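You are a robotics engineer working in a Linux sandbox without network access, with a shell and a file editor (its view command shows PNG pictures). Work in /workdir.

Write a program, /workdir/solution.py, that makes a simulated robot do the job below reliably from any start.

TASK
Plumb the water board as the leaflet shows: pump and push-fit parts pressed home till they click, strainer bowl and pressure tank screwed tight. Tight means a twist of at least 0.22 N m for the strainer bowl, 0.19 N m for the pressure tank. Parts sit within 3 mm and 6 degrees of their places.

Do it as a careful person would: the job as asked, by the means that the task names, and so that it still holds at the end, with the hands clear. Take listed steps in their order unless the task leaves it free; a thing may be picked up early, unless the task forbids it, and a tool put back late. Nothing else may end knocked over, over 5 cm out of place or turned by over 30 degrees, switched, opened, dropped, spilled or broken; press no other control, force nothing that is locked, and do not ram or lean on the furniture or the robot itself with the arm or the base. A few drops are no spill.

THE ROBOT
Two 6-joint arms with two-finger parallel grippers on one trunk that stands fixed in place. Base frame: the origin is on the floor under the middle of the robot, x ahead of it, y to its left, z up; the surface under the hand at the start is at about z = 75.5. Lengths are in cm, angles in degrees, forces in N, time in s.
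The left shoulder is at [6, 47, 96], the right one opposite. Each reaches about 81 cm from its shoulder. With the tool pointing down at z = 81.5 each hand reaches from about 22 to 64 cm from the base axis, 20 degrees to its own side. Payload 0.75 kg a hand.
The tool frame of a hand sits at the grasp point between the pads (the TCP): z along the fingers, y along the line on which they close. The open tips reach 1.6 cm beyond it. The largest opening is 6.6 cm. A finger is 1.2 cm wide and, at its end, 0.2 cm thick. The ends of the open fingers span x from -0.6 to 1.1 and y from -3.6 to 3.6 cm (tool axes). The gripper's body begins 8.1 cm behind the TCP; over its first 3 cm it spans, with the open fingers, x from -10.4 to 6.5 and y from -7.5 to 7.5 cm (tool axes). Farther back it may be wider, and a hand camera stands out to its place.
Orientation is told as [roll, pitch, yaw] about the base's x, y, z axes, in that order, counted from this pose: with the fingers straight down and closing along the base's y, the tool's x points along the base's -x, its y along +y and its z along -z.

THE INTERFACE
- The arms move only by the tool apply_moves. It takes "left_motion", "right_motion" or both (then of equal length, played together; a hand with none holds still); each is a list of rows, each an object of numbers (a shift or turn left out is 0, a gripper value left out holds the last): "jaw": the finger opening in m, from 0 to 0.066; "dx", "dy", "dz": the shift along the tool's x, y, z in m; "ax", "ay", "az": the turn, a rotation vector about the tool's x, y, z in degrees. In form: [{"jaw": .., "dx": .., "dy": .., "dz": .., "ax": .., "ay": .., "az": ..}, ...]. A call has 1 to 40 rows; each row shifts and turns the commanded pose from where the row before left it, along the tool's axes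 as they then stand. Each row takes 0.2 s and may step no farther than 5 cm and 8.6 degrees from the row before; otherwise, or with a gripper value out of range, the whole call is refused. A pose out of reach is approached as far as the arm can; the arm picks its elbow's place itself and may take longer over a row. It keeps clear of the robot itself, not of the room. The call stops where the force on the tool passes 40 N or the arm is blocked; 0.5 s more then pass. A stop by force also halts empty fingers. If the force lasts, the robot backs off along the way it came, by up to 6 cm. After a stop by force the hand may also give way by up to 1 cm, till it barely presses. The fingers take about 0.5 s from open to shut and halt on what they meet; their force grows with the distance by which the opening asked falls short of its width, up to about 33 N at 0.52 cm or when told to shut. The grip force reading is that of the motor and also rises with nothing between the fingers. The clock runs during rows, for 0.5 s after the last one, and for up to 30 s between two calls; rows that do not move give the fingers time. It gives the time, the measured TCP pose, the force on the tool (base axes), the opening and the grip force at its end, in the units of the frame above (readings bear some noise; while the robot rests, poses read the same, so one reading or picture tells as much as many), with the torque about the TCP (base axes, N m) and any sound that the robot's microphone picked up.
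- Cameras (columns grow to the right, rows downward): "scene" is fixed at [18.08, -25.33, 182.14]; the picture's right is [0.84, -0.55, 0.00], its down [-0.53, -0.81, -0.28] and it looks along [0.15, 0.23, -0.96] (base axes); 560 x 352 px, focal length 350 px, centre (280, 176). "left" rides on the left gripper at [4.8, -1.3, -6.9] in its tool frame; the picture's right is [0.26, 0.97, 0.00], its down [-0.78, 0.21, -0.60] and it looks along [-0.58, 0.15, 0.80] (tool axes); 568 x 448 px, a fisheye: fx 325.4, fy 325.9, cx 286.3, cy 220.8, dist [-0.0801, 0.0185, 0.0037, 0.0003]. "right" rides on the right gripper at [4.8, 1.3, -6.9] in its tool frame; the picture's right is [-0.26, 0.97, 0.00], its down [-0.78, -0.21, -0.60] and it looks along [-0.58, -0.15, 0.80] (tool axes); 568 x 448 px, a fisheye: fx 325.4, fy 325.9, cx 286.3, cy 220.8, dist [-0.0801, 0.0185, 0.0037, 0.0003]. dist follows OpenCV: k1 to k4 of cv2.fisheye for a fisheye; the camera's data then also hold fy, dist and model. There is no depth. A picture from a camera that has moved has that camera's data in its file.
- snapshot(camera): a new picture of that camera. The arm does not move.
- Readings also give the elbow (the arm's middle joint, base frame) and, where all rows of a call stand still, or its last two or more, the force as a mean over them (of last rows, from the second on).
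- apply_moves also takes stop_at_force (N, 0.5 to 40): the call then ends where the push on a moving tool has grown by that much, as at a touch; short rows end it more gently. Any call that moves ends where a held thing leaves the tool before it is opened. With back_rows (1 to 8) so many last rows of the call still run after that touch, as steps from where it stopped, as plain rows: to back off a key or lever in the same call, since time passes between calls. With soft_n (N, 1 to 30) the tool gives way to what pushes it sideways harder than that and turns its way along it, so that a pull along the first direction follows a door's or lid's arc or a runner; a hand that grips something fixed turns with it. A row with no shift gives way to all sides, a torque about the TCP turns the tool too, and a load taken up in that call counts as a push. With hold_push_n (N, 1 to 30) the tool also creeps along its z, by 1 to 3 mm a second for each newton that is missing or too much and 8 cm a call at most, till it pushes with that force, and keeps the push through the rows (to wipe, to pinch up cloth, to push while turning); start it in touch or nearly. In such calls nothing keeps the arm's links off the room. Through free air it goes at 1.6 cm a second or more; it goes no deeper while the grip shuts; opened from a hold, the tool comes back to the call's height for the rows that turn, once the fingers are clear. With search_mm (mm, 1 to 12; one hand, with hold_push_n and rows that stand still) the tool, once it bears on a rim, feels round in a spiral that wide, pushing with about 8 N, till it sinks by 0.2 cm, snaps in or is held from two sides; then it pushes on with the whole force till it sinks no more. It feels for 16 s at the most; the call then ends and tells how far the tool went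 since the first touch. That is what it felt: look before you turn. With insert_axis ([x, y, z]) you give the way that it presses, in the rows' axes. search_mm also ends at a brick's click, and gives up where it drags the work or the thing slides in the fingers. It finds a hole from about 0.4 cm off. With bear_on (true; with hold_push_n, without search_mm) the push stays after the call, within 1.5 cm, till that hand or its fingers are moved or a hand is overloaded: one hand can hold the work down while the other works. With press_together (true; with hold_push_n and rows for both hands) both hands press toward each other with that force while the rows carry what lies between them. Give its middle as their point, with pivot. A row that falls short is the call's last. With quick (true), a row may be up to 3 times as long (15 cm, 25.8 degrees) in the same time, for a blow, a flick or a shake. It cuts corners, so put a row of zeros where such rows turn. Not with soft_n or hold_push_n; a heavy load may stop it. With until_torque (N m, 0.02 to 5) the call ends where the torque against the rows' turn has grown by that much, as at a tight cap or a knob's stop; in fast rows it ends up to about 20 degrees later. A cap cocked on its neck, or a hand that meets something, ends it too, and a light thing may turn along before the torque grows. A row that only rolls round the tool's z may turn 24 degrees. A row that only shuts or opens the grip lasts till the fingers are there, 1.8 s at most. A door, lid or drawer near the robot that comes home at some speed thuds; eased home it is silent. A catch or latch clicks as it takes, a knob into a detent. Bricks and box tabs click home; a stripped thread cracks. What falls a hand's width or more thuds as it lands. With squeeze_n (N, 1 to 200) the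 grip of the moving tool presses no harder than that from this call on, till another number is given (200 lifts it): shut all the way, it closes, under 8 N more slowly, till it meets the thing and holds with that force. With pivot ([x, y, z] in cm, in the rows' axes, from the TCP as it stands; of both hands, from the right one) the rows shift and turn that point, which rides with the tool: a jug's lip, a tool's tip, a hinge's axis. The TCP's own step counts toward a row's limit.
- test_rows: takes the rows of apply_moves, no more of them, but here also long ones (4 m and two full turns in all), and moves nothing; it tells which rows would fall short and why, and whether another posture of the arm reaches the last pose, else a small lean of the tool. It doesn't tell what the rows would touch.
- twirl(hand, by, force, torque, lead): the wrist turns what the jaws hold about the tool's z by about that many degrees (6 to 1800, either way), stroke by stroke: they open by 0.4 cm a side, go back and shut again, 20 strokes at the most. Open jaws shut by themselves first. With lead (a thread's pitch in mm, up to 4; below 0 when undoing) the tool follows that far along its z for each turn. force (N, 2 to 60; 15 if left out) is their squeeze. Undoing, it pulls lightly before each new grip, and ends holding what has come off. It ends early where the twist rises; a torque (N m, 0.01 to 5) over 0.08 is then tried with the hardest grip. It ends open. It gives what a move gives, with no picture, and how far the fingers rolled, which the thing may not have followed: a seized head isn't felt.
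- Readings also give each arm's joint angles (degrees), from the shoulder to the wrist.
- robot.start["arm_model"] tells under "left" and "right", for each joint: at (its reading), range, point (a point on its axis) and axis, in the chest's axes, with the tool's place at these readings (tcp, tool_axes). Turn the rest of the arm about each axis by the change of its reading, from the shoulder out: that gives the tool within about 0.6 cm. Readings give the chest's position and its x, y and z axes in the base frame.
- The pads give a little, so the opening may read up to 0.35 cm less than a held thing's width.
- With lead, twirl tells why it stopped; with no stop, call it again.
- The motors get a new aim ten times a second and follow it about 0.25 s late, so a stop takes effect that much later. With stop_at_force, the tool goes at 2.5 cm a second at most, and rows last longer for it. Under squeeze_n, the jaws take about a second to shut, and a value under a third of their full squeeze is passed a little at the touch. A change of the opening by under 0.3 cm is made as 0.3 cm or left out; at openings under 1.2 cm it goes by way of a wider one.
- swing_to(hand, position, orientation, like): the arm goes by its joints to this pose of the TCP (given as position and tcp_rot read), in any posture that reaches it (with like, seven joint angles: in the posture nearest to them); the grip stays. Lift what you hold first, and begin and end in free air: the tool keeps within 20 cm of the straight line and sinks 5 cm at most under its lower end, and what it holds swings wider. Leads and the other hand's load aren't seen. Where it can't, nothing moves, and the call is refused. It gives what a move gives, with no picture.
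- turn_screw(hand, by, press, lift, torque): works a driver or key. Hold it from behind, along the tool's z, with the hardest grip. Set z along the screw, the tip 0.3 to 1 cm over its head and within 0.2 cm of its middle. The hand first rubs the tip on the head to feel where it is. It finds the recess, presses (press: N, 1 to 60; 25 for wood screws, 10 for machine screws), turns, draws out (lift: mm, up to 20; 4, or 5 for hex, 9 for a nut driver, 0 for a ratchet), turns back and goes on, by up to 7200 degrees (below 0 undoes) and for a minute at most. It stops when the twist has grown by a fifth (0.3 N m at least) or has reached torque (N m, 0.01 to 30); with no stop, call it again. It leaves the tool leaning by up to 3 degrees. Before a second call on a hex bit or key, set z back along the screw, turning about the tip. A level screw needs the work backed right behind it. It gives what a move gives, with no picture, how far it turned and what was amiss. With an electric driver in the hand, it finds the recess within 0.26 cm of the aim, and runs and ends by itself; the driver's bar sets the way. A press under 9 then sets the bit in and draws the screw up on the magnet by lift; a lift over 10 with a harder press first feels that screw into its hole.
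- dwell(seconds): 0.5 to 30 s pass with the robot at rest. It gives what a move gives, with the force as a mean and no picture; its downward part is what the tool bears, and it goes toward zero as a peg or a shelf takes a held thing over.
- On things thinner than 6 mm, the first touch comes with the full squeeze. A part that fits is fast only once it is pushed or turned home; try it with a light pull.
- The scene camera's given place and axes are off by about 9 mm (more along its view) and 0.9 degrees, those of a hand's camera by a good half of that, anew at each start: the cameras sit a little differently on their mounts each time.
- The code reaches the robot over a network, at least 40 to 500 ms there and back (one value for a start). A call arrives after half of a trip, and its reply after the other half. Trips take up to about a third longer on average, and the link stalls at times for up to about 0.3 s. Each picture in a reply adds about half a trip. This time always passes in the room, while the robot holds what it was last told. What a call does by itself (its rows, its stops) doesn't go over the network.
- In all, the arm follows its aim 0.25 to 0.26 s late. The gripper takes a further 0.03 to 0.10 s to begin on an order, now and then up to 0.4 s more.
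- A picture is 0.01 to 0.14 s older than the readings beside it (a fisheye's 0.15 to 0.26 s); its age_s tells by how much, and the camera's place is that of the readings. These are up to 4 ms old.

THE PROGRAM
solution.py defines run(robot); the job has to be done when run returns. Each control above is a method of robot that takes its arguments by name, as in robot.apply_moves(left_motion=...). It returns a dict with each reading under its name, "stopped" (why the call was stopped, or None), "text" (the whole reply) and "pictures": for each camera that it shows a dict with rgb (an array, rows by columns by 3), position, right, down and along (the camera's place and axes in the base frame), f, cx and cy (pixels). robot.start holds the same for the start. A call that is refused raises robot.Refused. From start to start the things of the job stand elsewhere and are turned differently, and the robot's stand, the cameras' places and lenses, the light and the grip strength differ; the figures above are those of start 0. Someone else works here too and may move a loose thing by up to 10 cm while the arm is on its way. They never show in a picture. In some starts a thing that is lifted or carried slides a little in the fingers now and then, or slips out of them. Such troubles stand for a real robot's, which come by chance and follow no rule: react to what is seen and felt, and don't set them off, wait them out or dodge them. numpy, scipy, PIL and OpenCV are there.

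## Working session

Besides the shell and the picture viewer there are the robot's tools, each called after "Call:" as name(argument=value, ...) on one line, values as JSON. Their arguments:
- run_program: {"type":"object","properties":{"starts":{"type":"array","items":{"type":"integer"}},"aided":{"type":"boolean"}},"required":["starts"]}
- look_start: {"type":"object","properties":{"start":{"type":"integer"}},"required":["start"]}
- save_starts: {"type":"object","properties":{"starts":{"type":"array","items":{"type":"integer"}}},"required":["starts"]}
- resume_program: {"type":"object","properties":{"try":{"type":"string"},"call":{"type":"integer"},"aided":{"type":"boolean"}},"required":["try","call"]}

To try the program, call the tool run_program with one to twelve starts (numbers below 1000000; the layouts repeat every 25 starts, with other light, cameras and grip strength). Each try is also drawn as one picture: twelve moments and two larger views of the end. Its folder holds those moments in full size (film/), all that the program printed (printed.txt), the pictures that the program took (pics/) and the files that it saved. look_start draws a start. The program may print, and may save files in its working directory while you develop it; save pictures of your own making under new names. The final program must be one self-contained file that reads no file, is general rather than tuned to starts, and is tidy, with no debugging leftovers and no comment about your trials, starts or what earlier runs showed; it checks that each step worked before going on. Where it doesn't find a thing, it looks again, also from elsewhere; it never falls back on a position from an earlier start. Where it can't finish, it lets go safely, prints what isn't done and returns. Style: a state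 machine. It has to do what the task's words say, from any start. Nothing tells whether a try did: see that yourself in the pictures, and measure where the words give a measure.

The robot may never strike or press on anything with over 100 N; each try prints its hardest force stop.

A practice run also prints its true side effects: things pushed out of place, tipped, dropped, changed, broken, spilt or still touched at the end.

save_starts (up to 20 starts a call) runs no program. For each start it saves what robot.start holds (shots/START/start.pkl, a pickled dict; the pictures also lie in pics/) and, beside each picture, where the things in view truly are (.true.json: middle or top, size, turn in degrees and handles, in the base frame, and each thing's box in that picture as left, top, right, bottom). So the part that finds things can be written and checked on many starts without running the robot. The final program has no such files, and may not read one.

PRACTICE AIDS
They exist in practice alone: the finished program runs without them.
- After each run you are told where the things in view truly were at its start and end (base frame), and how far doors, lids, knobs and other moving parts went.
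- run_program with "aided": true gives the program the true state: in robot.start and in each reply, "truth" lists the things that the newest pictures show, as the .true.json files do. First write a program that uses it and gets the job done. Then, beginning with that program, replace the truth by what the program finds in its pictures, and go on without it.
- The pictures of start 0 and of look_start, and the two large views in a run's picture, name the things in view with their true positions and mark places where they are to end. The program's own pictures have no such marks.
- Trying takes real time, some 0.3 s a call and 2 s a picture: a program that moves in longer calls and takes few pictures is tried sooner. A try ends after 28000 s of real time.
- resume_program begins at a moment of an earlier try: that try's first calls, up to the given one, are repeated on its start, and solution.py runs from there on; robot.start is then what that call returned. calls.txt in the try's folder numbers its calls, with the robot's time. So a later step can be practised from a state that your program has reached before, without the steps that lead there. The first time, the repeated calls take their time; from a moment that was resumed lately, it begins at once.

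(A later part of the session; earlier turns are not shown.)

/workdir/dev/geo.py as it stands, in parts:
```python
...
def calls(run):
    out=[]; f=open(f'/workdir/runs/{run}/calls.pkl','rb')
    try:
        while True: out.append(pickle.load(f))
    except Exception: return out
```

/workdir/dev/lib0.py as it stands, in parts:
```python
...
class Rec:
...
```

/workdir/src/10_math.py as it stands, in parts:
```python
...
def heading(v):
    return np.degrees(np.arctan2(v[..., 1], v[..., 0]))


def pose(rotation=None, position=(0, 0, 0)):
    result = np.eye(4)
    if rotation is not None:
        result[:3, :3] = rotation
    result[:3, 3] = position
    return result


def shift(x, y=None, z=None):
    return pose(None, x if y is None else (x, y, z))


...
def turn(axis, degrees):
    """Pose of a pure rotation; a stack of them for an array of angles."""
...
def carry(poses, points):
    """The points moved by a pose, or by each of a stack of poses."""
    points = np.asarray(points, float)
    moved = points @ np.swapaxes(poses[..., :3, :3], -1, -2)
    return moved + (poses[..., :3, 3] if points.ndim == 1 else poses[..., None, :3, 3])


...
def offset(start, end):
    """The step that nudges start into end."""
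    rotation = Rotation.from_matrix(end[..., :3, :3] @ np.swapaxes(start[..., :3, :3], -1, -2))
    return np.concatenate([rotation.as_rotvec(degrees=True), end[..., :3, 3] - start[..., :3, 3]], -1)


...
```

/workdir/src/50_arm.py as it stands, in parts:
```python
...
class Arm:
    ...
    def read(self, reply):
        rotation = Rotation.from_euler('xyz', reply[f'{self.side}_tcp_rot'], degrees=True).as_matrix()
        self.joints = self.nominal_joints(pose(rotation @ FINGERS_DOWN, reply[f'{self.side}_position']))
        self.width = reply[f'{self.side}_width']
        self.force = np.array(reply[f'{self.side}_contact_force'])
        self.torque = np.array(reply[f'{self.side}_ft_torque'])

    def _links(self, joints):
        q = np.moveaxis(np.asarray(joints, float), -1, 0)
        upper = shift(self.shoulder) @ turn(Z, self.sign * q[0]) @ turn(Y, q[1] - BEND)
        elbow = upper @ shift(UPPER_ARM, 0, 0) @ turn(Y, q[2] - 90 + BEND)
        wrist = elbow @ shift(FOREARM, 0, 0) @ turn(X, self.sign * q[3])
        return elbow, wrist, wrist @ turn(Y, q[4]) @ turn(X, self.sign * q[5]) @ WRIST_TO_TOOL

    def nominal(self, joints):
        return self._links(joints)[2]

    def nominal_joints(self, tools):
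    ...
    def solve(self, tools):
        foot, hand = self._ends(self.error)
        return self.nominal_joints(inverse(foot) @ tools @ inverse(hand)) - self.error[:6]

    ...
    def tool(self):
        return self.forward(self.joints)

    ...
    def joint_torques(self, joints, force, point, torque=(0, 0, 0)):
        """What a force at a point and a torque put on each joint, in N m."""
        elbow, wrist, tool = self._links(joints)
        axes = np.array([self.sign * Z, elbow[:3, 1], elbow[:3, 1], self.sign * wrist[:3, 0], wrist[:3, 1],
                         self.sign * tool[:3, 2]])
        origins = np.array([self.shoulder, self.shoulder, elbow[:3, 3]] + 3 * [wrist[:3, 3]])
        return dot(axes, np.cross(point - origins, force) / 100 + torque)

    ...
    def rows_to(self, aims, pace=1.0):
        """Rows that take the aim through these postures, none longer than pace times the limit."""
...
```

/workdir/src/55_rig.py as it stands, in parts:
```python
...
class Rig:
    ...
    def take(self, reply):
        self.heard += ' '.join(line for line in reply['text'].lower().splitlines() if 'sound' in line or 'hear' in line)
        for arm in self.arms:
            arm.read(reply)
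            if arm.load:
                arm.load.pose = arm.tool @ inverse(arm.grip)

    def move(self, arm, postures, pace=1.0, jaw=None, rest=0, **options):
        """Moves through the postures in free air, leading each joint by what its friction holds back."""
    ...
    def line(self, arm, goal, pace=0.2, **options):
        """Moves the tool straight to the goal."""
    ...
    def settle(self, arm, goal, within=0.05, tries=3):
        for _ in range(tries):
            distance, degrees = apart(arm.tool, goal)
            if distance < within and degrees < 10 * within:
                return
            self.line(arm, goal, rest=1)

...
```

Call:
run_program(starts=[0])

```text
start 0: the program ran to its end; ended at 106 s after 60 calls; force stops 7, the hardest at 51 N; side effects: none; picture: runs/008_start0/film.png
truly, at the start (base frame, cm): sealing ring middle [38.0, 33.0, 77.2], turned -90.0 degrees; strainer screen middle [46.2, 22.2, 76.0], turned -139.0 degrees; water pump middle [32.1, -33.2, 77.2], turned -70.0 degrees; strainer bowl middle [31.0, 36.5, 78.6], turned -90.0 degrees; long link pipe middle [49.1, -37.1, 77.0], turned -83.0 degrees; short link pipe middle [57.7, -31.5, 77.0], turned -83.0 degrees; pressure tank middle [64.8, -24.3, 76.8], turned -35.0 degrees; pressure gauge middle [39.3, 47.3, 76.4], turned -74.0 degrees; blanking stop middle [53.1, 48.1, 74.9], turned 56.0 degrees; riser pipe middle [46.0, 27.3, 77.5], turned -90.0 degrees; riser pipe middle [46.0, 37.7, 77.5], turned -90.0 degrees; riser pipe middle [46.0, 32.5, 77.5], turned -90.0 degrees; blue-handled stop valve middle [53.3, 32.5, 79.0], turned -90.0 degrees; red-handled stop valve middle [53.3, 27.3, 79.0], turned -90.0 degrees; green-handled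 stop valve middle [53.3, 37.7, 79.0], turned -90.0 degrees; parts board middle [42.5, 32.5, 75.9], turned -90.0 degrees
truly, at the end (base frame, cm): sealing ring middle [38.0, 33.0, 77.2], turned -90.0 degrees; strainer screen middle [46.2, 22.2, 76.0], turned -139.0 degrees; water pump middle [32.1, -33.2, 77.2], turned -70.0 degrees; strainer bowl middle [31.0, 36.5, 78.6], turned -90.0 degrees; long link pipe middle [49.1, -37.1, 77.0], turned -83.0 degrees; short link pipe middle [57.7, -31.5, 77.0], turned -83.0 degrees; pressure tank middle [64.8, -24.3, 76.8], turned -35.0 degrees; pressure gauge middle [39.3, 47.3, 76.4], turned -74.0 degrees; blanking stop middle [53.1, 48.1, 74.9], turned 56.0 degrees; riser pipe middle [46.0, 27.3, 77.5], turned -90.0 degrees; riser pipe middle [46.0, 37.7, 77.5], turned -90.0 degrees; riser pipe middle [46.0, 32.5, 77.5], turned -90.0 degrees; blue-handled stop valve middle [53.3, 32.5, 79.0], turned -90.0 degrees; red-handled stop valve middle [53.3, 27.3, 79.0], turned -90.0 degrees; green-handled stop valve middle [53.3, 37.7, 79.0], turned -90.0 degrees; parts board middle [55.0, -36.4, 75.1], turned -83.0 degrees
```

```bash
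cd /workdir; cat runs/008_start0/out.txt | cut -c1-230
```

```text
over pos [ 49.89 -12.29  89.3 ] aim-q [-0.25 -1.62  0.37  0.09 -0.55 -0.25] strain [-0.1  -1.48  0.31 -0.11 -0.39 -0.13] F [13.6 11.7 -2.2] T [-0.16  0.29 -0.02] None
line pos [ 49.98 -11.66  82.65] aim-q [ 0.25  0.27  0.37 -0.3  -0.55  0.25] strain [-0.1   0.62  0.37 -0.03 -0.39 -0.01] F [2.7 3.1 4.1] T [-0.19  0.26  0.  ] None
  err [ 0.04 -0.48 -0.03 -0.02  0.34  0.65]
line pos [ 50.36 -11.72  81.14] aim-q [-0.25  0.27  0.37  0.3  -0.55 -0.25] strain [-0.17  1.97  0.73  0.04 -0.52 -0.02] F [ 1.6  2.8 10.7] T [-0.3   0.32 -0.02] None
  err [ 1.36 -0.84  0.15  0.36  0.28  1.14]
line pos [ 50.39 -11.48  80.86] aim-q [ 0.25  0.27  0.37 -0.3  -0.55  0.25] strain [-0.11  4.1   0.82  0.06 -0.23  0.03] F [-7.9 -5.3 19.8] T [-0.15  0.12 -0.01] None
  err [ 0.99 -1.52  0.31  0.39  0.52  1.36]
line pos [ 50.43 -11.47  80.81] aim-q [-0.43  1.92  0.67  0.48 -0.55 -0.15] strain [-0.32  7.12  1.75  0.05 -0.9  -0.04] F [-8.4 -3.7 35.7] T [-0.52  0.54 -0.05] None
  err [ 1.25 -1.57 -0.01  0.43  0.53  1.81]
(0.2, 0, 0)   err [ 0.83 -0.75 -0.02  0.13  0.63  1.85]
    settled [ 1.32 -1.38 -0.22  0.14  0.6   1.83]
(0, 0.2, 0)   err [ 0.88 -1.09  0.79  0.16  0.41  1.84]
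    settled [ 0.55 -0.97  0.21  0.14  0.43  1.84]
(-0.1, -0.1, 0)   err [ 1.52 -1.35 -0.13  0.25  0.5   1.84]
    settled [ 1.39 -1.32 -0.18  0.26  0.5   1.81]
(0, 0, -0.2)   err [ 1.05 -1.46  0.25  0.26  0.51  2.01]
    settled [ 1.34 -1.11 -0.03  0.21  0.49  2.07]
(0, 0, 0.2)   err [ 1.13 -1.27  0.34  0.21  0.5   1.87]
    settled [ 1.05 -1.46  0.05  0.21  0.5   1.89]
(0.05, 0, 0)   err [ 1.26 -1.3  -0.12  0.16  0.49  1.9 ]
    settled [ 1.33 -1.24  0.32  0.2   0.47  1.91]
(0, 0, -0.3)   err [ 1.19 -1.35  0.04  0.22  0.45  2.21]
    settled [ 0.78 -1.68  0.37  0.21  0.46  2.2 ]
down 78.5 pos [ 50.38 -11.51  80.9 ] aim-q [-0.25  0.27  0.37  0.3  -0.55 -0.25] strain [-1.18  1.46  0.71  0.17 -0.8   0.22] F [ 0.  10.4  8.9] T [-0.47  0.48  0.05] None
press 5 pos [ 50.35 -11.52  80.92] aim-q [ 0.03  0.59  0.22 -0.25  0.28  0.24] strain [-0.93  0.44  0.11 -0.42  0.59 -0.39] F [-5.5  4.   1. ] T [ 0.49 -0.24 -0.03] None
press 10 pos [ 50.35 -11.51  80.9 ] aim-q [ 0.06  1.78  0.7  -0.51  0.87  0.49] strain [-1.16  1.61  0.71 -0.01  0.68 -0.12] F [-3.3  7.9  6.8] T [ 0.32 -0.47 -0.07] None
press 15 pos [ 50.36 -11.52  80.89] aim-q [ 0.06  2.97  1.26 -0.38  1.29  0.46] strain [-0.97  3.08  1.68  0.05  0.04  0.03] F [ 6.4 13.8 15.7] T [-0.01 -0.05 -0.01] None
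press 20 pos [ 50.35 -11.51  80.87] aim-q [-0.07  4.18  1.71  0.28  1.9  -0.16] strain [-1.    4.51  2.33 -0.19 -0.22  0.06] F [ 9.7 16.4 23.4] T [0.05 0.27 0.13] None
press 25 pos [ 50.32 -11.45  80.93] aim-q [-0.17  5.49  2.12  0.5   2.54 -0.35] strain [-0.14  0.01 -0.05  0.01 -0.01 -0.04] F [-1.4  0.2  0. ] T [-0.03 -0.01 -0.03] stopped in row 2 (right hand): the force on the tool passed its 
press 30 pos [ 50.32 -11.45  80.91] aim-q [-0.17  6.69  2.58  0.51  3.15 -0.2 ] strain [-0.01  1.27  0.86 -0.1  -0.43 -0.07] F [7.7 6.2 7.5] T [-0.17  0.32  0.01] None
press 20 pos [ 50.32 -11.44  80.95] aim-q [-0.19  4.27  1.69  0.61  1.93 -0.74] strain [ 0.11 -1.35 -0.59 -0.2   0.12 -0.24] F [-2.1 -2.6 -7. ] T [ 0.14 -0.02 -0.04] None
press 10 pos [ 50.35 -11.43  80.96] aim-q [-0.16  1.89  0.47  0.47  1.39 -0.66] strain [-0.05 -2.85 -0.65  0.1  -1.04  0.05] F [  5.7   5.1 -11.7] T [-0.6   0.63 -0.02] None
dwell pos [ 50.33 -11.44  80.98] aim-q [-0.18  1.95  0.41  0.6   1.39 -0.89] strain [-0.19 -3.78 -1.09  0.11 -0.89  0.06] F [  2.7   3.9 -16.7] T [-0.53  0.53 -0.02] None
side (3, 0, -15) pos [ 50.33 -11.46  80.97] aim-q [-0.51  3.02  0.59  0.36  1.45 -0.78] strain [-0.18 -2.63 -1.47 -0.32  0.13 -0.39] F [-10.7  -6.8 -13.8] T [ 0.18  0.01 -0.07] None
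side (-3, 0, -15) pos [ 50.29 -11.41  81.01] aim-q [ 0.1   3.37  1.16  0.91  2.33 -0.75] strain [ 0.24 -2.22 -0.82  0.19  0.23  0.28] F [ -0.9  -3.1 -11.4] T [ 0.07 -0.19  0.07] None
side (2, -3, -15) pos [ 50.31 -11.43  81.05] aim-q [-0.88  3.27  0.97  0.22  1.8  -0.61] strain [-0.42 -2.4  -0.87 -0.28 -0.13 -0.32] F [ -3.2   1.3 -11.6] T [ 0.04  0.17 -0.05] None
side (-2, 3, -15) pos [ 50.29 -11.38  81.06] aim-q [ 0.36  3.24  0.87  1.31  1.79 -0.63] strain [ 0.26 -2.41 -0.73  0.31 -0.03  0.36] F [  2.   -0.9 -11.7] T [-0.13 -0.07  0.06] None
side (0, 0, -15) pos [ 50.31 -11.39  81.08] aim-q [-0.18  3.27  0.93  0.27  1.82 -0.51] strain [ 0.02 -2.56 -0.62  0.07 -0.73  0.04] F [  4.5   3.5 -10.9] T [-0.42  0.44 -0.01] None
press 30 pos [ 50.23 -11.5   81.  ] aim-q [-0.17  6.89  2.48  0.4   2.85 -0.18] strain [-0.07  1.61  0.11  0.22  0.47  0.22] F [-7.4 -5.4  6.5] T [ 0.15 -0.38  0.02] None
press 36 pos [ 50.24 -11.49  80.98] aim-q [-0.16  8.23  3.36  0.28  3.04  0.02] strain [ 0.05  3.74  1.    0.01  0.16 -0.03] F [-3.3 -3.  17.7] T [ 0.07 -0.12 -0.02] None
press 42 pos [ 50.24 -11.49  80.96] aim-q [-0.17  9.62  4.11  0.39  3.43 -0.19] strain [-0.3   4.66  1.47  0.36  0.62  0.42] F [-2.9  0.2 21.5] T [ 0.19 -0.51  0.07] None
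press 50 pos [ 50.27 -11.51  80.91] aim-q [-0.07 11.51  4.87 -0.02  4.39  0.34] strain [-0.16  7.06  2.6   0.12 -0.14  0.26] F [ 4.6  4.9 35. ] T [-0.08  0.08  0.09] None
time: 79.6
left_position: [32.41, 35.25, 109.19]
left_tcp_rot: [0.1, 0.3, 0.1]
left_contact_force: [0.5, -0.8, -0.5]
left_mean force: [-0.02, -0.16, -0.17]
left_ft_torque: [0.0, 0.01, 0.0]
left_width: 6.6
left_gripper_force: 0.0
left_joint angles: [23.9, -12.8, 0.0, 97.9, 0.1, 95.3, 23.9]
left_elbow: [5.19, 47.29, 126.59]
right_position: [50.28, -11.5, 80.91]
right_tcp_rot: [-0.1, -26.7, 39.2]
right_contact_force: [2.3, 4.9, 36.5]
right_mean force: [3.43, 4.31, 36.42]
right_ft_torque: [0.0, -0.09, 0.1]
right_width: 0.0
right_gripper_force: 0.8
right_joint angles: [38.7, 38.1, 0.0, 86.9, 0.3, 28.4, -0.8]
right_elbow: [24.09, -32.5, 115.99]
chest position: [-0.03, 0.02, 96.0]
chest axes: [[1.0, 0.0, 0.0004], [0.0, 1.0, -0.0003], [-0.0004, 0.0003, 1.0]]
stops so far: 6, the hardest at 42 N
still pos [ 50.29 -11.5   80.9 ] aim-q [-0.09 11.47  4.93  0.09  4.38  0.15] strain [-0.28  7.84  2.76  0.27  0.12  0.38] F [ 2.2  4.  38.2] T [-0.02 -0.14  0.09] None
up pos [ 50.16 -11.69  82.96] aim-q [-0.25 -1.63 -0.87 -0.3   0.25  0.25] strain [ 0.02 -1.22 -0.45 -0.19  0.36 -0.23] F [-1.2 -1.  -6.7] T [ 0.26 -0.18 -0.04] None
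  err [-0.82 -0.15  0.66  0.16  0.31  0.96]
down pos [ 50.4  -11.44  80.84] aim-q [-0.33  0.27  0.37  0.3  -0.55 -0.25] strain [-0.12  6.48  1.27  0.33 -1.34  0.11] F [-11.   -7.5  33.2] T [-0.91  0.71 -0.09] None
  err [ 1.58 -1.55  0.22  0.4   0.56  2.84]
search pos [ 50.33 -11.34  80.82] aim-q [-0.57  0.05  0.97  1.02 -1.52 -2.35] strain [ 0.68  1.51  1.17 -0.31 -0.82 -0.29] F [15.   6.1  9.6] T [-0.29  0.64 -0.02] None
time: 103.3
left_position: [32.41, 35.25, 109.19]
left_tcp_rot: [0.1, 0.3, 0.1]
left_contact_force: [-0.1, -0.9, 0.7]
left_mean force: [-0.01, -0.05, -0.01]
left_ft_torque: [-0.01, 0.04, -0.01]
left_width: 6.6
left_gripper_force: 0.1
left_joint angles: [23.9, -12.8, 0.0, 97.9, 0.1, 95.3, 23.9]
left_elbow: [5.19, 47.29, 126.59]
right_position: [50.33, -11.34, 80.82]
right_tcp_rot: [0.7, -26.6, 37.2]
right_contact_force: [15.0, 6.1, 9.6]
right_mean force: [-0.06, 0.8, 12.25]
right_ft_torque: [-0.29, 0.64, -0.02]
right_width: 0.0
right_gripper_force: 0.1
right_joint angles: [38.8, 38.4, 0.0, 86.4, -0.1, 28.6, 1.5]
right_elbow: [24.18, -32.41, 115.8]
right joints allow a turn about the tool's z of: [170.0, -170.0]
the right tool went since the first touch: [-0.01, 0.07, -0.07]
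chest position: [-0.02, -0.01, 96.0]
chest axes: [[1.0, 0.0, 0.0001], [0.0, 1.0, 0.0], [-0.0001, 0.0, 1.0]]
stops so far: 6, the hardest at 42 N
still pos [ 50.33 -11.34  80.82] aim-q [-0.57  0.08  0.88  1.03 -1.36 -2.36] strain [ 0.65  1.57  1.13 -0.29 -0.8  -0.27] F [13.9  5.4  9.8] T [-0.29  0.62 -0.02] None
back 4 pos [ 50.29 -11.41  80.92] aim-q [-0.61  0.46  0.17  1.42 -0.55 -2.65] strain [ 0.1   0.66  0.22 -0.06 -0.1  -0.03] F [ 0.7 -0.4  3.4] T [-0.02  0.09  0.01] None
back 4 pos [ 48.87 -12.59  83.24] aim-q [-0.64  5.68 -4.09  1.74 -2.2  -3.49] strain [-0.12 -1.11  0.43  0.08  0.38  0.13] F [10.8  9.7 -4.7] T [ 0.18 -0.26  0.04] None
```

```bash
cd /workdir; cat > tmp/c1.py <<'EOF'
import sys; sys.path.insert(0,'dev')
from S import *
L=calls('008_start0'); a=Arm('right',L[0][2]); T=a.nominal(a.aim)
for i,(n,kw,r) in enumerate(L[1:],1):
    for row in kw.get('right_motion',[]):
        T=T@pose(Rotation.from_rotvec([row.get(k,0) for k in('ax','ay','az')],degrees=True).as_matrix(),[100*row.get(k,0) for k in('dx','dy','dz')])
    a.read(r); d=a.nominal_joints(T)-a.joints
    w=a._links(a.joints)[1][:3,3]
    print(i,r['time'],d,'tauW',a.joint_torques(a.joints,-a.force,w,-a.torque),'F',a.force,(r['stopped'] or '')[:150])
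EOF
python3 tmp/c1.py
```

```text
1 1.9 [ 0.01 -1.99 -0.24 -0.29 -0.28  0.17] tauW [-0.35 -3.44  1.14 -0.06 -0.33 -0.04] F [13.6 11.7 -2.2] 
2 4.6 [ 0.03  0.36  0.16  0.07 -0.74 -0.28] tauW [-0.34  1.45  1.37 -0.01 -0.32 -0.  ] F [2.7 3.1 4.1] 
3 6.2 [-0.23  1.43  0.22 -0.65 -0.36  0.49] tauW [-0.56  4.58  2.71  0.02 -0.44 -0.01] F [ 1.6  2.8 10.7] 
4 7.4 [ 0.05  2.56  0.58 -0.96 -0.02  0.91] tauW [-0.38  9.54  3.05  0.03 -0.19  0.01] F [-7.9 -5.3 19.8] 
5 8.8 [-0.64  4.18  0.94 -0.26 -0.01  0.25] tauW [-1.08 16.56  6.49  0.03 -0.75 -0.01] F [-8.4 -3.7 35.7] 
6 10.6 [-0.88  4.21  0.06 -0.36 -0.45 -0.41] tauW [-0.51  1.75  0.88 -0.09 -0.57 -0.01] F [0.5 1.6 4.9] stopped in row 5 (right hand): the force on the tool passed its limit at 40 N (the readings are from after the stop); the commanded pose is now the me
7 12.2 [-1.27  6.26  0.51 -0.61 -0.36 -1.1 ] tauW [-0.95  7.88  3.79 -0.28 -1.04 -0.2 ] F [-0.3  2.5 18.7] 
8 13.8 [-1.66  8.12  0.3  -1.51 -0.77 -1.05] tauW [-0.39  2.34  0.84  0.07  0.21  0.03] F [-2.5 -0.9  4.3] stopped in row 4 (right hand): the force on the tool passed its limit at 40 N (the readings are from after the stop); the commanded pose is now the me
9 15.3 [-2.3  10.04  0.42 -1.97 -1.24 -2.1 ] tauW [-1.35  8.57  2.25 -0.38 -0.86 -0.33] F [-9.3 -3.3 19.2] 
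10 16.9 [-1.93 10.02 -0.75 -1.84 -1.   -1.04] tauW [-0.56  8.86 -1.67 -0.01  0.19 -0.03] F [-27.5 -20.4  16.1] 
11 18.1 [-2.16 11.99  0.09 -2.59 -2.63 -0.31] tauW [-0.37  3.06  1.07  0.05  0.19  0.02] F [-3.  -1.4  5.8] stopped in row 4 (right hand): the force on the tool passed its limit at 42 N (the readings are from after the stop); the commanded pose is now the me
12 19.5 [-2.5  13.82 -0.26 -3.3  -2.97  0.14] tauW [-0.78  7.82  0.3   0.03  0.23  0.02] F [-17.1 -11.6  14.7] 
13 20.8 [-2.75 15.7  -1.36 -3.59 -3.1  -0.07] tauW [-0.64  3.23  1.5   0.02  0.17  0.  ] F [-1.9  0.2  6.3] stopped in row 4 (right hand): the force on the tool passed its limit at 40 N (the readings are from after the stop); the commanded pose is now the me
14 22.0 [-3.08 17.34 -1.65 -4.01 -3.27 -0.24] tauW [-0.67  6.41  2.53 -0.1  -0.68 -0.07] F [-2.7 -0.3 14.7] 
15 23.4 [-3.43 19.1  -2.79 -4.41 -2.83  0.18] tauW [-1.61 12.28  0.39 -0.12 -0.18 -0.08] F [-26.7 -17.1  24.2] 
16 24.0 [-3.61 21.08 -1.6  -3.74 -4.16  1.24] tauW [-0.43  2.18  0.86  0.07  0.17  0.04] F [-2.  -0.5  4.1] stopped in row 1 (right hand): the force on the tool passed its limit at 40 N (the readings are from after the stop); the commanded pose is now the me
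17 25.4 [-4.06 23.17 -1.79 -4.16 -4.37  1.31] tauW [-0.97  8.54  2.93 -0.09 -0.57 -0.09] F [-6.3 -2.3 18.7] 
18 27.1 [-4.1  23.31 -2.71 -4.59 -4.67  0.7 ] tauW [-1.2   9.08 -0.51 -0.29 -1.1  -0.23] F [-21.2 -13.5  19.9] 
19 28.9 [-4.01 23.39 -1.94 -4.43 -4.79  1.28] tauW [-1.13 10.45  2.8  -0.2  -1.17 -0.14] F [-9.9 -4.8 23.7] 
20 30.9 [-4.08 23.33 -2.42 -5.1  -4.95  2.02] tauW [-1.1  11.3  -0.77  0.05 -0.68 -0.03] F [-27.8 -19.1  23.2] 
21 33.4 [-4.02 23.47 -2.29 -4.95 -5.27  2.  ] tauW [ 0.39  0.84 -1.61 -0.08  0.19 -0.05] F [-8.5 -7.8  0.7] 
22 35.0 [-4.04 23.19 -2.3  -5.95 -5.54  2.45] tauW [-0.22  0.4  -0.67 -0.21 -0.55 -0.19] F [-3.  -1.5  1.8] 
23 36.5 [-4.29 23.21 -2.24 -5.   -5.36  1.66] tauW [-0.07  0.83  1.05 -0.15 -0.66 -0.11] F [3.8 3.4 3.4] 
24 38.5 [-4.36 23.18 -2.87 -5.3  -5.42  2.21] tauW [-0.98 -0.23 -1.45  0.06  0.27  0.06] F [-7.4 -3.4 -1.5] 
25 40.5 [-4.69 23.19 -2.9  -5.81 -5.43  2.48] tauW [-1.52  0.04 -1.88  0.08 -0.14  0.07] F [-9.6 -3.8 -0.2] 
26 42.3 [-5.   23.25 -3.16 -5.12 -5.17  1.36] tauW [-1.43 -0.13 -2.8  -0.06  0.08 -0.03] F [-13.5  -7.   -1.3] 
27 44.2 [-4.86 23.22 -3.11 -5.85 -5.2   2.32] tauW [-1.94 -0.06 -1.38 -0.   -0.19  0.01] F [-7.8 -1.1 -0.1] 
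28 46.2 [-5.11 23.23 -3.13 -5.78 -5.32  2.  ] tauW [-2.43  0.08 -1.64 -0.17 -0.47 -0.11] F [-9.3 -0.9  0.7] 
29 48.2 [-5.25 23.22 -3.14 -5.83 -5.29  2.02] tauW [-2.34  0.16 -2.78 -0.02  0.2   0.02] F [-15.4  -6.2  -1. ] 
30 50.0 [-5.5  23.6  -3.22 -6.82 -5.66  2.7 ] tauW [-3.08  1.42 -2.18 -0.15 -0.55 -0.07] F [-15.1  -3.9   3.3] 
31 52.0 [-5.5  23.59 -3.22 -6.41 -5.66  2.24] tauW [-2.51  2.05 -1.38 -0.22 -0.43 -0.16] F [-12.7  -3.3   4.5] 
32 54.0 [-5.37 23.62 -3.24 -7.01 -5.66  3.11] tauW [-3.24  1.   -2.67  0.05  0.23  0.07] F [-18.   -5.9   0.6] 
33 55.9 [-5.65 23.6  -3.23 -6.89 -5.63  2.83] tauW [-3.53  2.28 -3.35 -0.02 -0.05  0.02] F [-23.4  -9.5   3.5] 
34 57.5 [-5.83 23.95 -2.42 -6.95 -4.9   3.01] tauW [-3.92  3.4   2.64  0.08 -0.67  0.07] F [ 0.  10.4  8.9] 
35 58.5 [-5.55 24.3  -2.61 -7.25 -4.04  3.31] tauW [-3.09  1.02  0.42 -0.21  0.49 -0.13] F [-5.5  4.   1. ] 
36 59.5 [-5.63 25.66 -2.51 -7.58 -3.23  3.59] tauW [-3.85  3.74  2.64 -0.01  0.57 -0.04] F [-3.3  7.9  6.8] 
37 60.4 [-5.75 27.   -2.32 -7.53 -2.6   3.59] tauW [-3.23  7.15  6.24  0.03  0.03  0.01] F [ 6.4 13.8 15.7] 
38 61.6 [-5.99 28.36 -2.23 -6.95 -1.77  3.01] tauW [-3.34 10.5   8.64 -0.09 -0.18  0.02] F [ 9.7 16.4 23.4] 
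39 62.8 [-6.21 29.81 -2.18 -6.83 -0.91  2.86] tauW [-0.46  0.01 -0.18  0.01 -0.01 -0.01] F [-1.4  0.2  0. ] stopped in row 2 (right hand): the force on the tool passed its limit at 40 N (the readings are from after the stop); the commanded pose is now the me
40 63.8 [-6.34 31.16 -2.08 -6.91 -0.09  3.07] tauW [-0.02  2.95  3.2  -0.05 -0.36 -0.02] F [7.7 6.2 7.5] 
41 65.0 [-6.12 28.45 -2.26 -6.62 -1.74  2.43] tauW [ 0.38 -3.14 -2.18 -0.1   0.1  -0.08] F [-2.1 -2.6 -7. ] 
42 66.1 [-5.85 25.77 -2.73 -6.6  -2.71  2.44] tauW [-0.18 -6.63 -2.39  0.05 -0.87  0.02] F [  5.7   5.1 -11.7] 
43 68.7 [-5.88 25.83 -2.8  -6.47 -2.71  2.21] tauW [-0.62 -8.8  -4.03  0.05 -0.75  0.02] F [  2.7   3.9 -16.7] 
44 69.7 [-6.31 27.01 -2.94 -7.09 -2.43  2.6 ] tauW [-0.59 -6.12 -5.46 -0.16  0.11 -0.13] F [-10.7  -6.8 -13.8] 
45 70.6 [-5.71 27.45 -2.46 -5.96 -1.55  2.15] tauW [ 0.81 -5.15 -3.05  0.09  0.19  0.09] F [ -0.9  -3.1 -11.4] 
46 71.6 [-6.72 27.28 -2.65 -7.41 -2.03  2.91] tauW [-1.39 -5.57 -3.24 -0.14 -0.11 -0.11] F [ -3.2   1.3 -11.6] 
47 72.6 [-5.41 27.29 -2.65 -5.34 -2.15  2.11] tauW [ 0.87 -5.61 -2.72  0.15 -0.03  0.12] F [  2.   -0.9 -11.7] 
48 73.5 [-5.99 27.3  -2.64 -6.88 -2.07  2.62] tauW [ 0.05 -5.94 -2.28  0.04 -0.61  0.01] F [  4.5   3.5 -10.9] 
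49 74.9 [-6.34 31.35 -2.18 -7.02 -0.39  3.08] tauW [-0.22  3.74  0.4   0.11  0.39  0.07] F [-7.4 -5.4  6.5] 
50 75.9 [-6.48 32.85 -1.71 -7.26  0.08  3.35] tauW [ 0.15  8.7   3.72  0.01  0.14 -0.01] F [-3.3 -3.  17.7] 
51 76.9 [-6.66 34.38 -1.38 -7.28  0.72  3.21] tauW [-1.01 10.84  5.44  0.18  0.52  0.14] F [-2.9  0.2 21.5] 
52 78.1 [-6.78 36.46 -1.15 -7.89  2.05  3.84] tauW [-0.55 16.42  9.63  0.06 -0.11  0.09] F [ 4.6  4.9 35. ] 
53 80.6 [-6.8  36.41 -1.08 -7.78  2.03  3.65] tauW [-0.93 18.23 10.21  0.14  0.1   0.13] F [ 2.2  4.  38.2] 
54 84.0 [-5.98 28.33 -2.9  -5.44 -0.37  1.88] tauW [ 0.05 -2.85 -1.66 -0.1   0.3  -0.08] F [-1.2 -1.  -6.7] 
55 86.5 [-6.75 33.33 -2.13 -7.47 -1.61  3.47] tauW [-0.39 15.08  4.72  0.17 -1.12  0.04] F [-11.   -7.5  33.2] 
56 103.3 [-6.99 33.11 -1.53 -6.75 -2.58  1.36] tauW [ 2.25  3.51  4.34 -0.16 -0.68 -0.1 ] F [15.   6.1  9.6] 
57 104.3 [-6.99 33.14 -1.63 -6.75 -2.42  1.36] tauW [ 2.18  3.65  4.19 -0.15 -0.66 -0.09] F [13.9  5.4  9.8] 
58 105.3 [-6.74 26.64  2.8  -5.93  0.15  0.88] tauW [ 0.35  1.53  0.8  -0.03 -0.08 -0.01] F [ 0.7 -0.4  3.4] stopped in row 2 (right hand): the force on the tool passed its limit at 51 N (the readings are from after the stop); the commanded pose is now the me
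59 106.2 [-6.5  25.22  2.57 -5.09  1.11 -0.28] tauW [-0.39 -2.59  1.6   0.04  0.32  0.04] F [10.8  9.7 -4.7] 
```

```bash
cd /workdir; cat > solution.py <<'EOF'
import sys; sys.path.insert(0,'/workdir/dev')
from S import *
from lib0 import Rec
F=open('out.txt','w')
def log(*a): print(*a,file=F,flush=True)
def run(robot):
    robot=Rec(robot); rig=Rig(robot); a=rig.right; rng=np.random.default_rng(1)
    def show(tag,st=None):
        log(tag,'pos',a.tool[:3,3],'aim-q',a.aim-a.joints,'F',a.force,'T',a.torque,st or '')
    def T(p,tilt,dh=0): 
        p=np.array(p,float); return shift(p)@turn(Z,heading(p-a.shoulder)+dh)@turn(Y,-tilt)@pose(FINGERS_DOWN)
    def raw(aim,**k):
        rows=a.rows_to([aim],.5)+[{}]
        r=robot.apply_moves(right_motion=rows,**k); rig.take(r); return r['stopped']
    for tilt,dh in ((0,0),(40,0),(35,-40)):
        rig.move(a,[a.solve(T((45,-15,88),tilt,dh))],jaw=0); show('over')
        for z in (82,80,79.5):
            g=T((45,-15,z),tilt,dh); rig.line(a,g); show('line'); log('  err',offset(g,a.tool))
        for d in ((.2,0,0),(0,.2,0),(-.1,-.1,0),(0,0,-.2),(0,0,.2),(.05,0,0),(0,0,-.3)):
            g=shift(d)@g; rig.line(a,g); log(d,'  err',offset(g,a.tool)); rig.settle(a,g); log('    settled',offset(g,a.tool))
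        st=rig.line(a,T((45,-15,73.5),tilt,dh),pace=.05,stop_at_force=12); show('touch',st)
        if not st: continue
        a.aim=a.joints.copy()
        q0=a.joints.copy(); tip=carry(a.tool,(0.4,0,1.6)); C=np.array([.3,.3,.2,2,.8,3])
        for k in range(16):
            f=np.r_[rng.normal(size=2)*3,-[5,10,15,20,25,20,15,10,20,25,15,20,10,22,15,5][k]]
            st=raw(q0+C*a.joint_torques(q0,f,tip)); show('press %s'%f,st)
            if st: break
        raw(q0); rig.line(a,T((45,-15,85),tilt,dh))
EOF
```

```text
(no output)
```

Call:
run_program(starts=[0])

```text
start 0: the program crashed; ended at 64 s after 52 calls; force stops 0; side effects: none; picture: runs/009_start0/film.png
truly, at the start (base frame, cm): sealing ring middle [38.0, 33.0, 77.2], turned -90.0 degrees; strainer screen middle [46.2, 22.2, 76.0], turned -139.0 degrees; water pump middle [32.1, -33.2, 77.2], turned -70.0 degrees; strainer bowl middle [31.0, 36.5, 78.6], turned -90.0 degrees; long link pipe middle [49.1, -37.1, 77.0], turned -83.0 degrees; short link pipe middle [57.7, -31.5, 77.0], turned -83.0 degrees; pressure tank middle [64.8, -24.3, 76.8], turned -35.0 degrees; pressure gauge middle [39.3, 47.3, 76.4], turned -74.0 degrees; blanking stop middle [53.1, 48.1, 74.9], turned 56.0 degrees; riser pipe middle [46.0, 27.3, 77.5], turned -90.0 degrees; riser pipe middle [46.0, 37.7, 77.5], turned -90.0 degrees; riser pipe middle [46.0, 32.5, 77.5], turned -90.0 degrees; blue-handled stop valve middle [53.3, 32.5, 79.0], turned -90.0 degrees; red-handled stop valve middle [53.3, 27.3, 79.0], turned -90.0 degrees; green-handled stop valve middle [53.3, 37.7, 79.0], turned -90.0 degrees; parts board middle [42.5, 32.5, 75.9], turned -90.0 degrees
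truly, at the end (base frame, cm): sealing ring middle [38.0, 33.0, 77.2], turned -90.0 degrees; strainer screen middle [46.2, 22.2, 76.0], turned -139.0 degrees; water pump middle [32.1, -33.2, 77.2], turned -70.0 degrees; strainer bowl middle [31.0, 36.5, 78.6], turned -90.0 degrees; long link pipe middle [49.1, -37.1, 77.0], turned -83.0 degrees; short link pipe middle [57.7, -31.5, 77.0], turned -83.0 degrees; pressure tank middle [64.8, -24.3, 76.8], turned -35.0 degrees; pressure gauge middle [39.3, 47.3, 76.4], turned -74.0 degrees; blanking stop middle [53.1, 48.1, 74.9], turned 56.0 degrees; riser pipe middle [46.0, 27.3, 77.5], turned -90.0 degrees; riser pipe middle [46.0, 37.7, 77.5], turned -90.0 degrees; riser pipe middle [46.0, 32.5, 77.5], turned -90.0 degrees; blue-handled stop valve middle [53.3, 32.5, 79.0], turned -90.0 degrees; red-handled stop valve middle [53.3, 27.3, 79.0], turned -90.0 degrees; green-handled stop valve middle [53.3, 37.7, 79.0], turned -90.0 degrees; parts board middle [55.0, -36.4, 75.1], turned -83.0 degrees
Traceback (most recent call last):
  File "solution.py", line 18, in run
    g=T((45,-15,z),tilt,dh); rig.line(a,g); show('line'); log('  err',offset(g,a.tool))
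                             ~~~~~~~~^^^^^
  File "/workdir/src/55_rig.py", line 84, in line
    raise Trouble('a straight move is out of reach')
S.Trouble: a straight move is out of reach
```

```bash
cd /workdir; cat runs/009_start0/out.txt | cut -c1-250
```

```text
over pos [ 44.85 -15.1   87.39] aim-q [-0.25 -1.55  0.37 -0.02 -0.55 -0.25] F [14.5 12.7 -1.9] T [-0.13  0.3  -0.04] 
line pos [ 45.05 -14.94  82.44] aim-q [ 0.05  0.34  0.37 -0.26 -0.55 -0.25] F [2.8 3.1 3.9] T [-0.17  0.25  0.02] 
  err [ 0.33 -0.24  0.62  0.05  0.06  0.44]
line pos [ 44.87 -15.12  79.89] aim-q [ 0.09  0.35  0.37 -0.3  -0.55  0.25] F [-2.4 -2.1  2.7] T [-0.11  0.13  0.01] 
  err [-0.19  0.23 -0.08 -0.13 -0.12 -0.11]
line pos [ 45.39 -14.7   79.86] aim-q [ 0.05  0.34 -0.87 -0.   -0.55 -0.26] F [-10.9  -9.4   3.3] T [-0.27  0.23  0.04] 
  err [ 0.44 -0.54 -0.08  0.39  0.3   0.36]
(0.2, 0, 0)   err [-0.44  0.54  0.02 -0.36 -0.33 -0.38]
    settled [ 0.14 -0.01 -0.58  0.25  0.19  0.38]
(0, 0.2, 0)   err [-0.08 -0.06  0.42 -0.34 -0.12 -0.48]
    settled [-0.08 -0.06  0.12  0.11  0.03  0.24]
(-0.1, -0.1, 0)   err [-0.13  0.15  0.12 -0.16 -0.1  -0.38]
    settled [-0.27  0.17  0.22  0.01 -0.01  0.09]
(0, 0, -0.2)   err [ 0.22  0.05  0.02 -0.1  -0.08 -0.18]
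    settled [-0.09 -0.2   0.32  0.21  0.08  0.32]
(0, 0, 0.2)   err [-0.41  0.18  0.02 -0.18 -0.25 -0.44]
    settled [-0.06  0.08 -0.08 -0.03  0.03  0.  ]
(0.05, 0, 0)   err [ 0.27 -0.17 -0.08  0.18 -0.02  0.04]
    settled [-0.59  0.55  0.32 -0.5  -0.21 -0.4 ]
(0, 0, -0.3)   err [ 0.75 -0.29 -0.57  0.39  0.22  0.22]
    settled [-1.06  0.81  0.73 -0.51 -0.34 -0.32]
touch pos [ 44.62 -15.19  78.67] aim-q [ 0.03 -0.62 -0.39 -0.07  0.26  0.07] F [-2.9 -2.7 -1. ] T [ 0.26 -0.23  0.02] stopped in row 10 (right hand): the force on the tool changed by as much as was asked; the commanded pose now lies on the row's line
press [ 1.04  2.46 -5.  ] pos [ 44.6  -15.    78.73] aim-q [ 0.13  0.55  0.32  0.11 -0.53 -0.27] F [-5.3 -4.5  2.8] T [-0.1   0.02  0.03] 
press [  0.99  -3.91 -10.  ] pos [ 44.86 -16.    78.06] aim-q [-0.06  0.83  0.71 -0.21 -0.2  -0.03] F [0.8 1.5 3.1] T [ 0.29 -0.23 -0.05] 
press [  2.72   1.34 -15.  ] pos [ 44.5  -15.78  77.47] aim-q [ 0.29  0.73  0.43 -0.15 -0.58  0.03] F [2.8 1.7 3.9] T [-0.28  0.21  0.03] 
press [ -1.61   1.74 -20.  ] pos [ 44.06 -15.75  77.05] aim-q [0.65 1.43 0.37 0.3  0.17 0.12] F [7.4 2.2 9.5] T [-0.2   0.15  0.05] 
press [  1.09   0.88 -25.  ] pos [ 44.06 -15.75  77.04] aim-q [ 0.21  2.08  0.51 -0.37 -0.12  0.09] F [ 2.2  1.3 14.4] T [-0.18  0.31 -0.04] 
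press [  0.09   1.64 -20.  ] pos [ 44.06 -15.75  77.05] aim-q [ 0.39  1.36  0.28  0.1  -0.04  0.1 ] F [2.1 0.1 9.7] T [-0.13  0.02  0.06] 
press [ -2.21  -0.49 -15.  ] pos [ 44.05 -15.75  77.06] aim-q [ 0.4   0.76  0.35 -0.08  0.37  0.19] F [3.6 1.3 3.7] T [ 0.14 -0.35  0.02] 
press [ -1.45   1.8  -10.  ] pos [ 43.64 -15.46  77.1 ] aim-q [ 0.15 -0.02 -0.14  0.04 -0.23  0.05] F [ 1.5 -0.5 -1.5] T [-0.21  0.15  0.07] 
press [  0.12  -0.88 -20.  ] pos [ 43.69 -15.53  77.05] aim-q [-0.29  1.39  0.49 -0.89 -0.31  0.01] F [-10.4  -5.   10. ] T [ 0.22 -0.12 -0.02] 
press [ -2.35  -0.77 -25.  ] pos [ 43.69 -15.53  77.04] aim-q [-0.    2.23  0.87 -0.38 -0.01  0.12] F [ 3.4  4.1 15.6] T [-0.17  0.17  0.02] 
press [  0.02  -0.83 -15.  ] pos [ 43.69 -15.53  77.07] aim-q [-0.27  0.61  0.37 -0.84 -0.45  0.1 ] F [-8.9 -5.5  2.9] T [ 0.25 -0.29 -0.02] 
press [  3.88   3.02 -20.  ] pos [ 43.82 -15.66  77.06] aim-q [-0.03  1.07  0.15 -0.52 -1.28  0.21] F [-6.  -3.3 10.3] T [-0.33  0.41 -0.04] 
press [ -8.13  -5.67 -10.  ] pos [ 43.57 -15.85  77.06] aim-q [ 0.1   0.46  0.63 -0.16  0.63  0.2 ] F [11.2  8.8  1.5] T [ 0.26 -0.39  0.02] 
press [ -0.52  -1.27 -22.  ] pos [ 43.58 -15.86  77.04] aim-q [-0.1   1.73  0.59 -0.71 -0.93  0.2 ] F [ 2.   1.8 13.1] T [-0.25  0.34  0.  ] 
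press [  0.64   0.65 -15.  ] pos [ 43.58 -15.86  77.06] aim-q [ 0.01  0.59  0.08 -0.42 -1.27  0.21] F [-12.8  -9.1   6. ] T [ 0.11 -0.24  0.  ] 
press [ 6.35 -3.34 -5.  ] pos [ 45.05 -16.79  77.25] aim-q [ 0.06 -0.94 -0.2  -0.48 -0.63 -0.04] F [-3.  -2.7 -4.8] T [ 0.08  0.   -0.03] 
over pos [ 44.82 -15.01  88.25] aim-q [ 0.16 -1.55  0.37  0.   -0.55 -0.07] F [ 8.8  8.6 -3.8] T [-0.2   0.13  0.07] 
```

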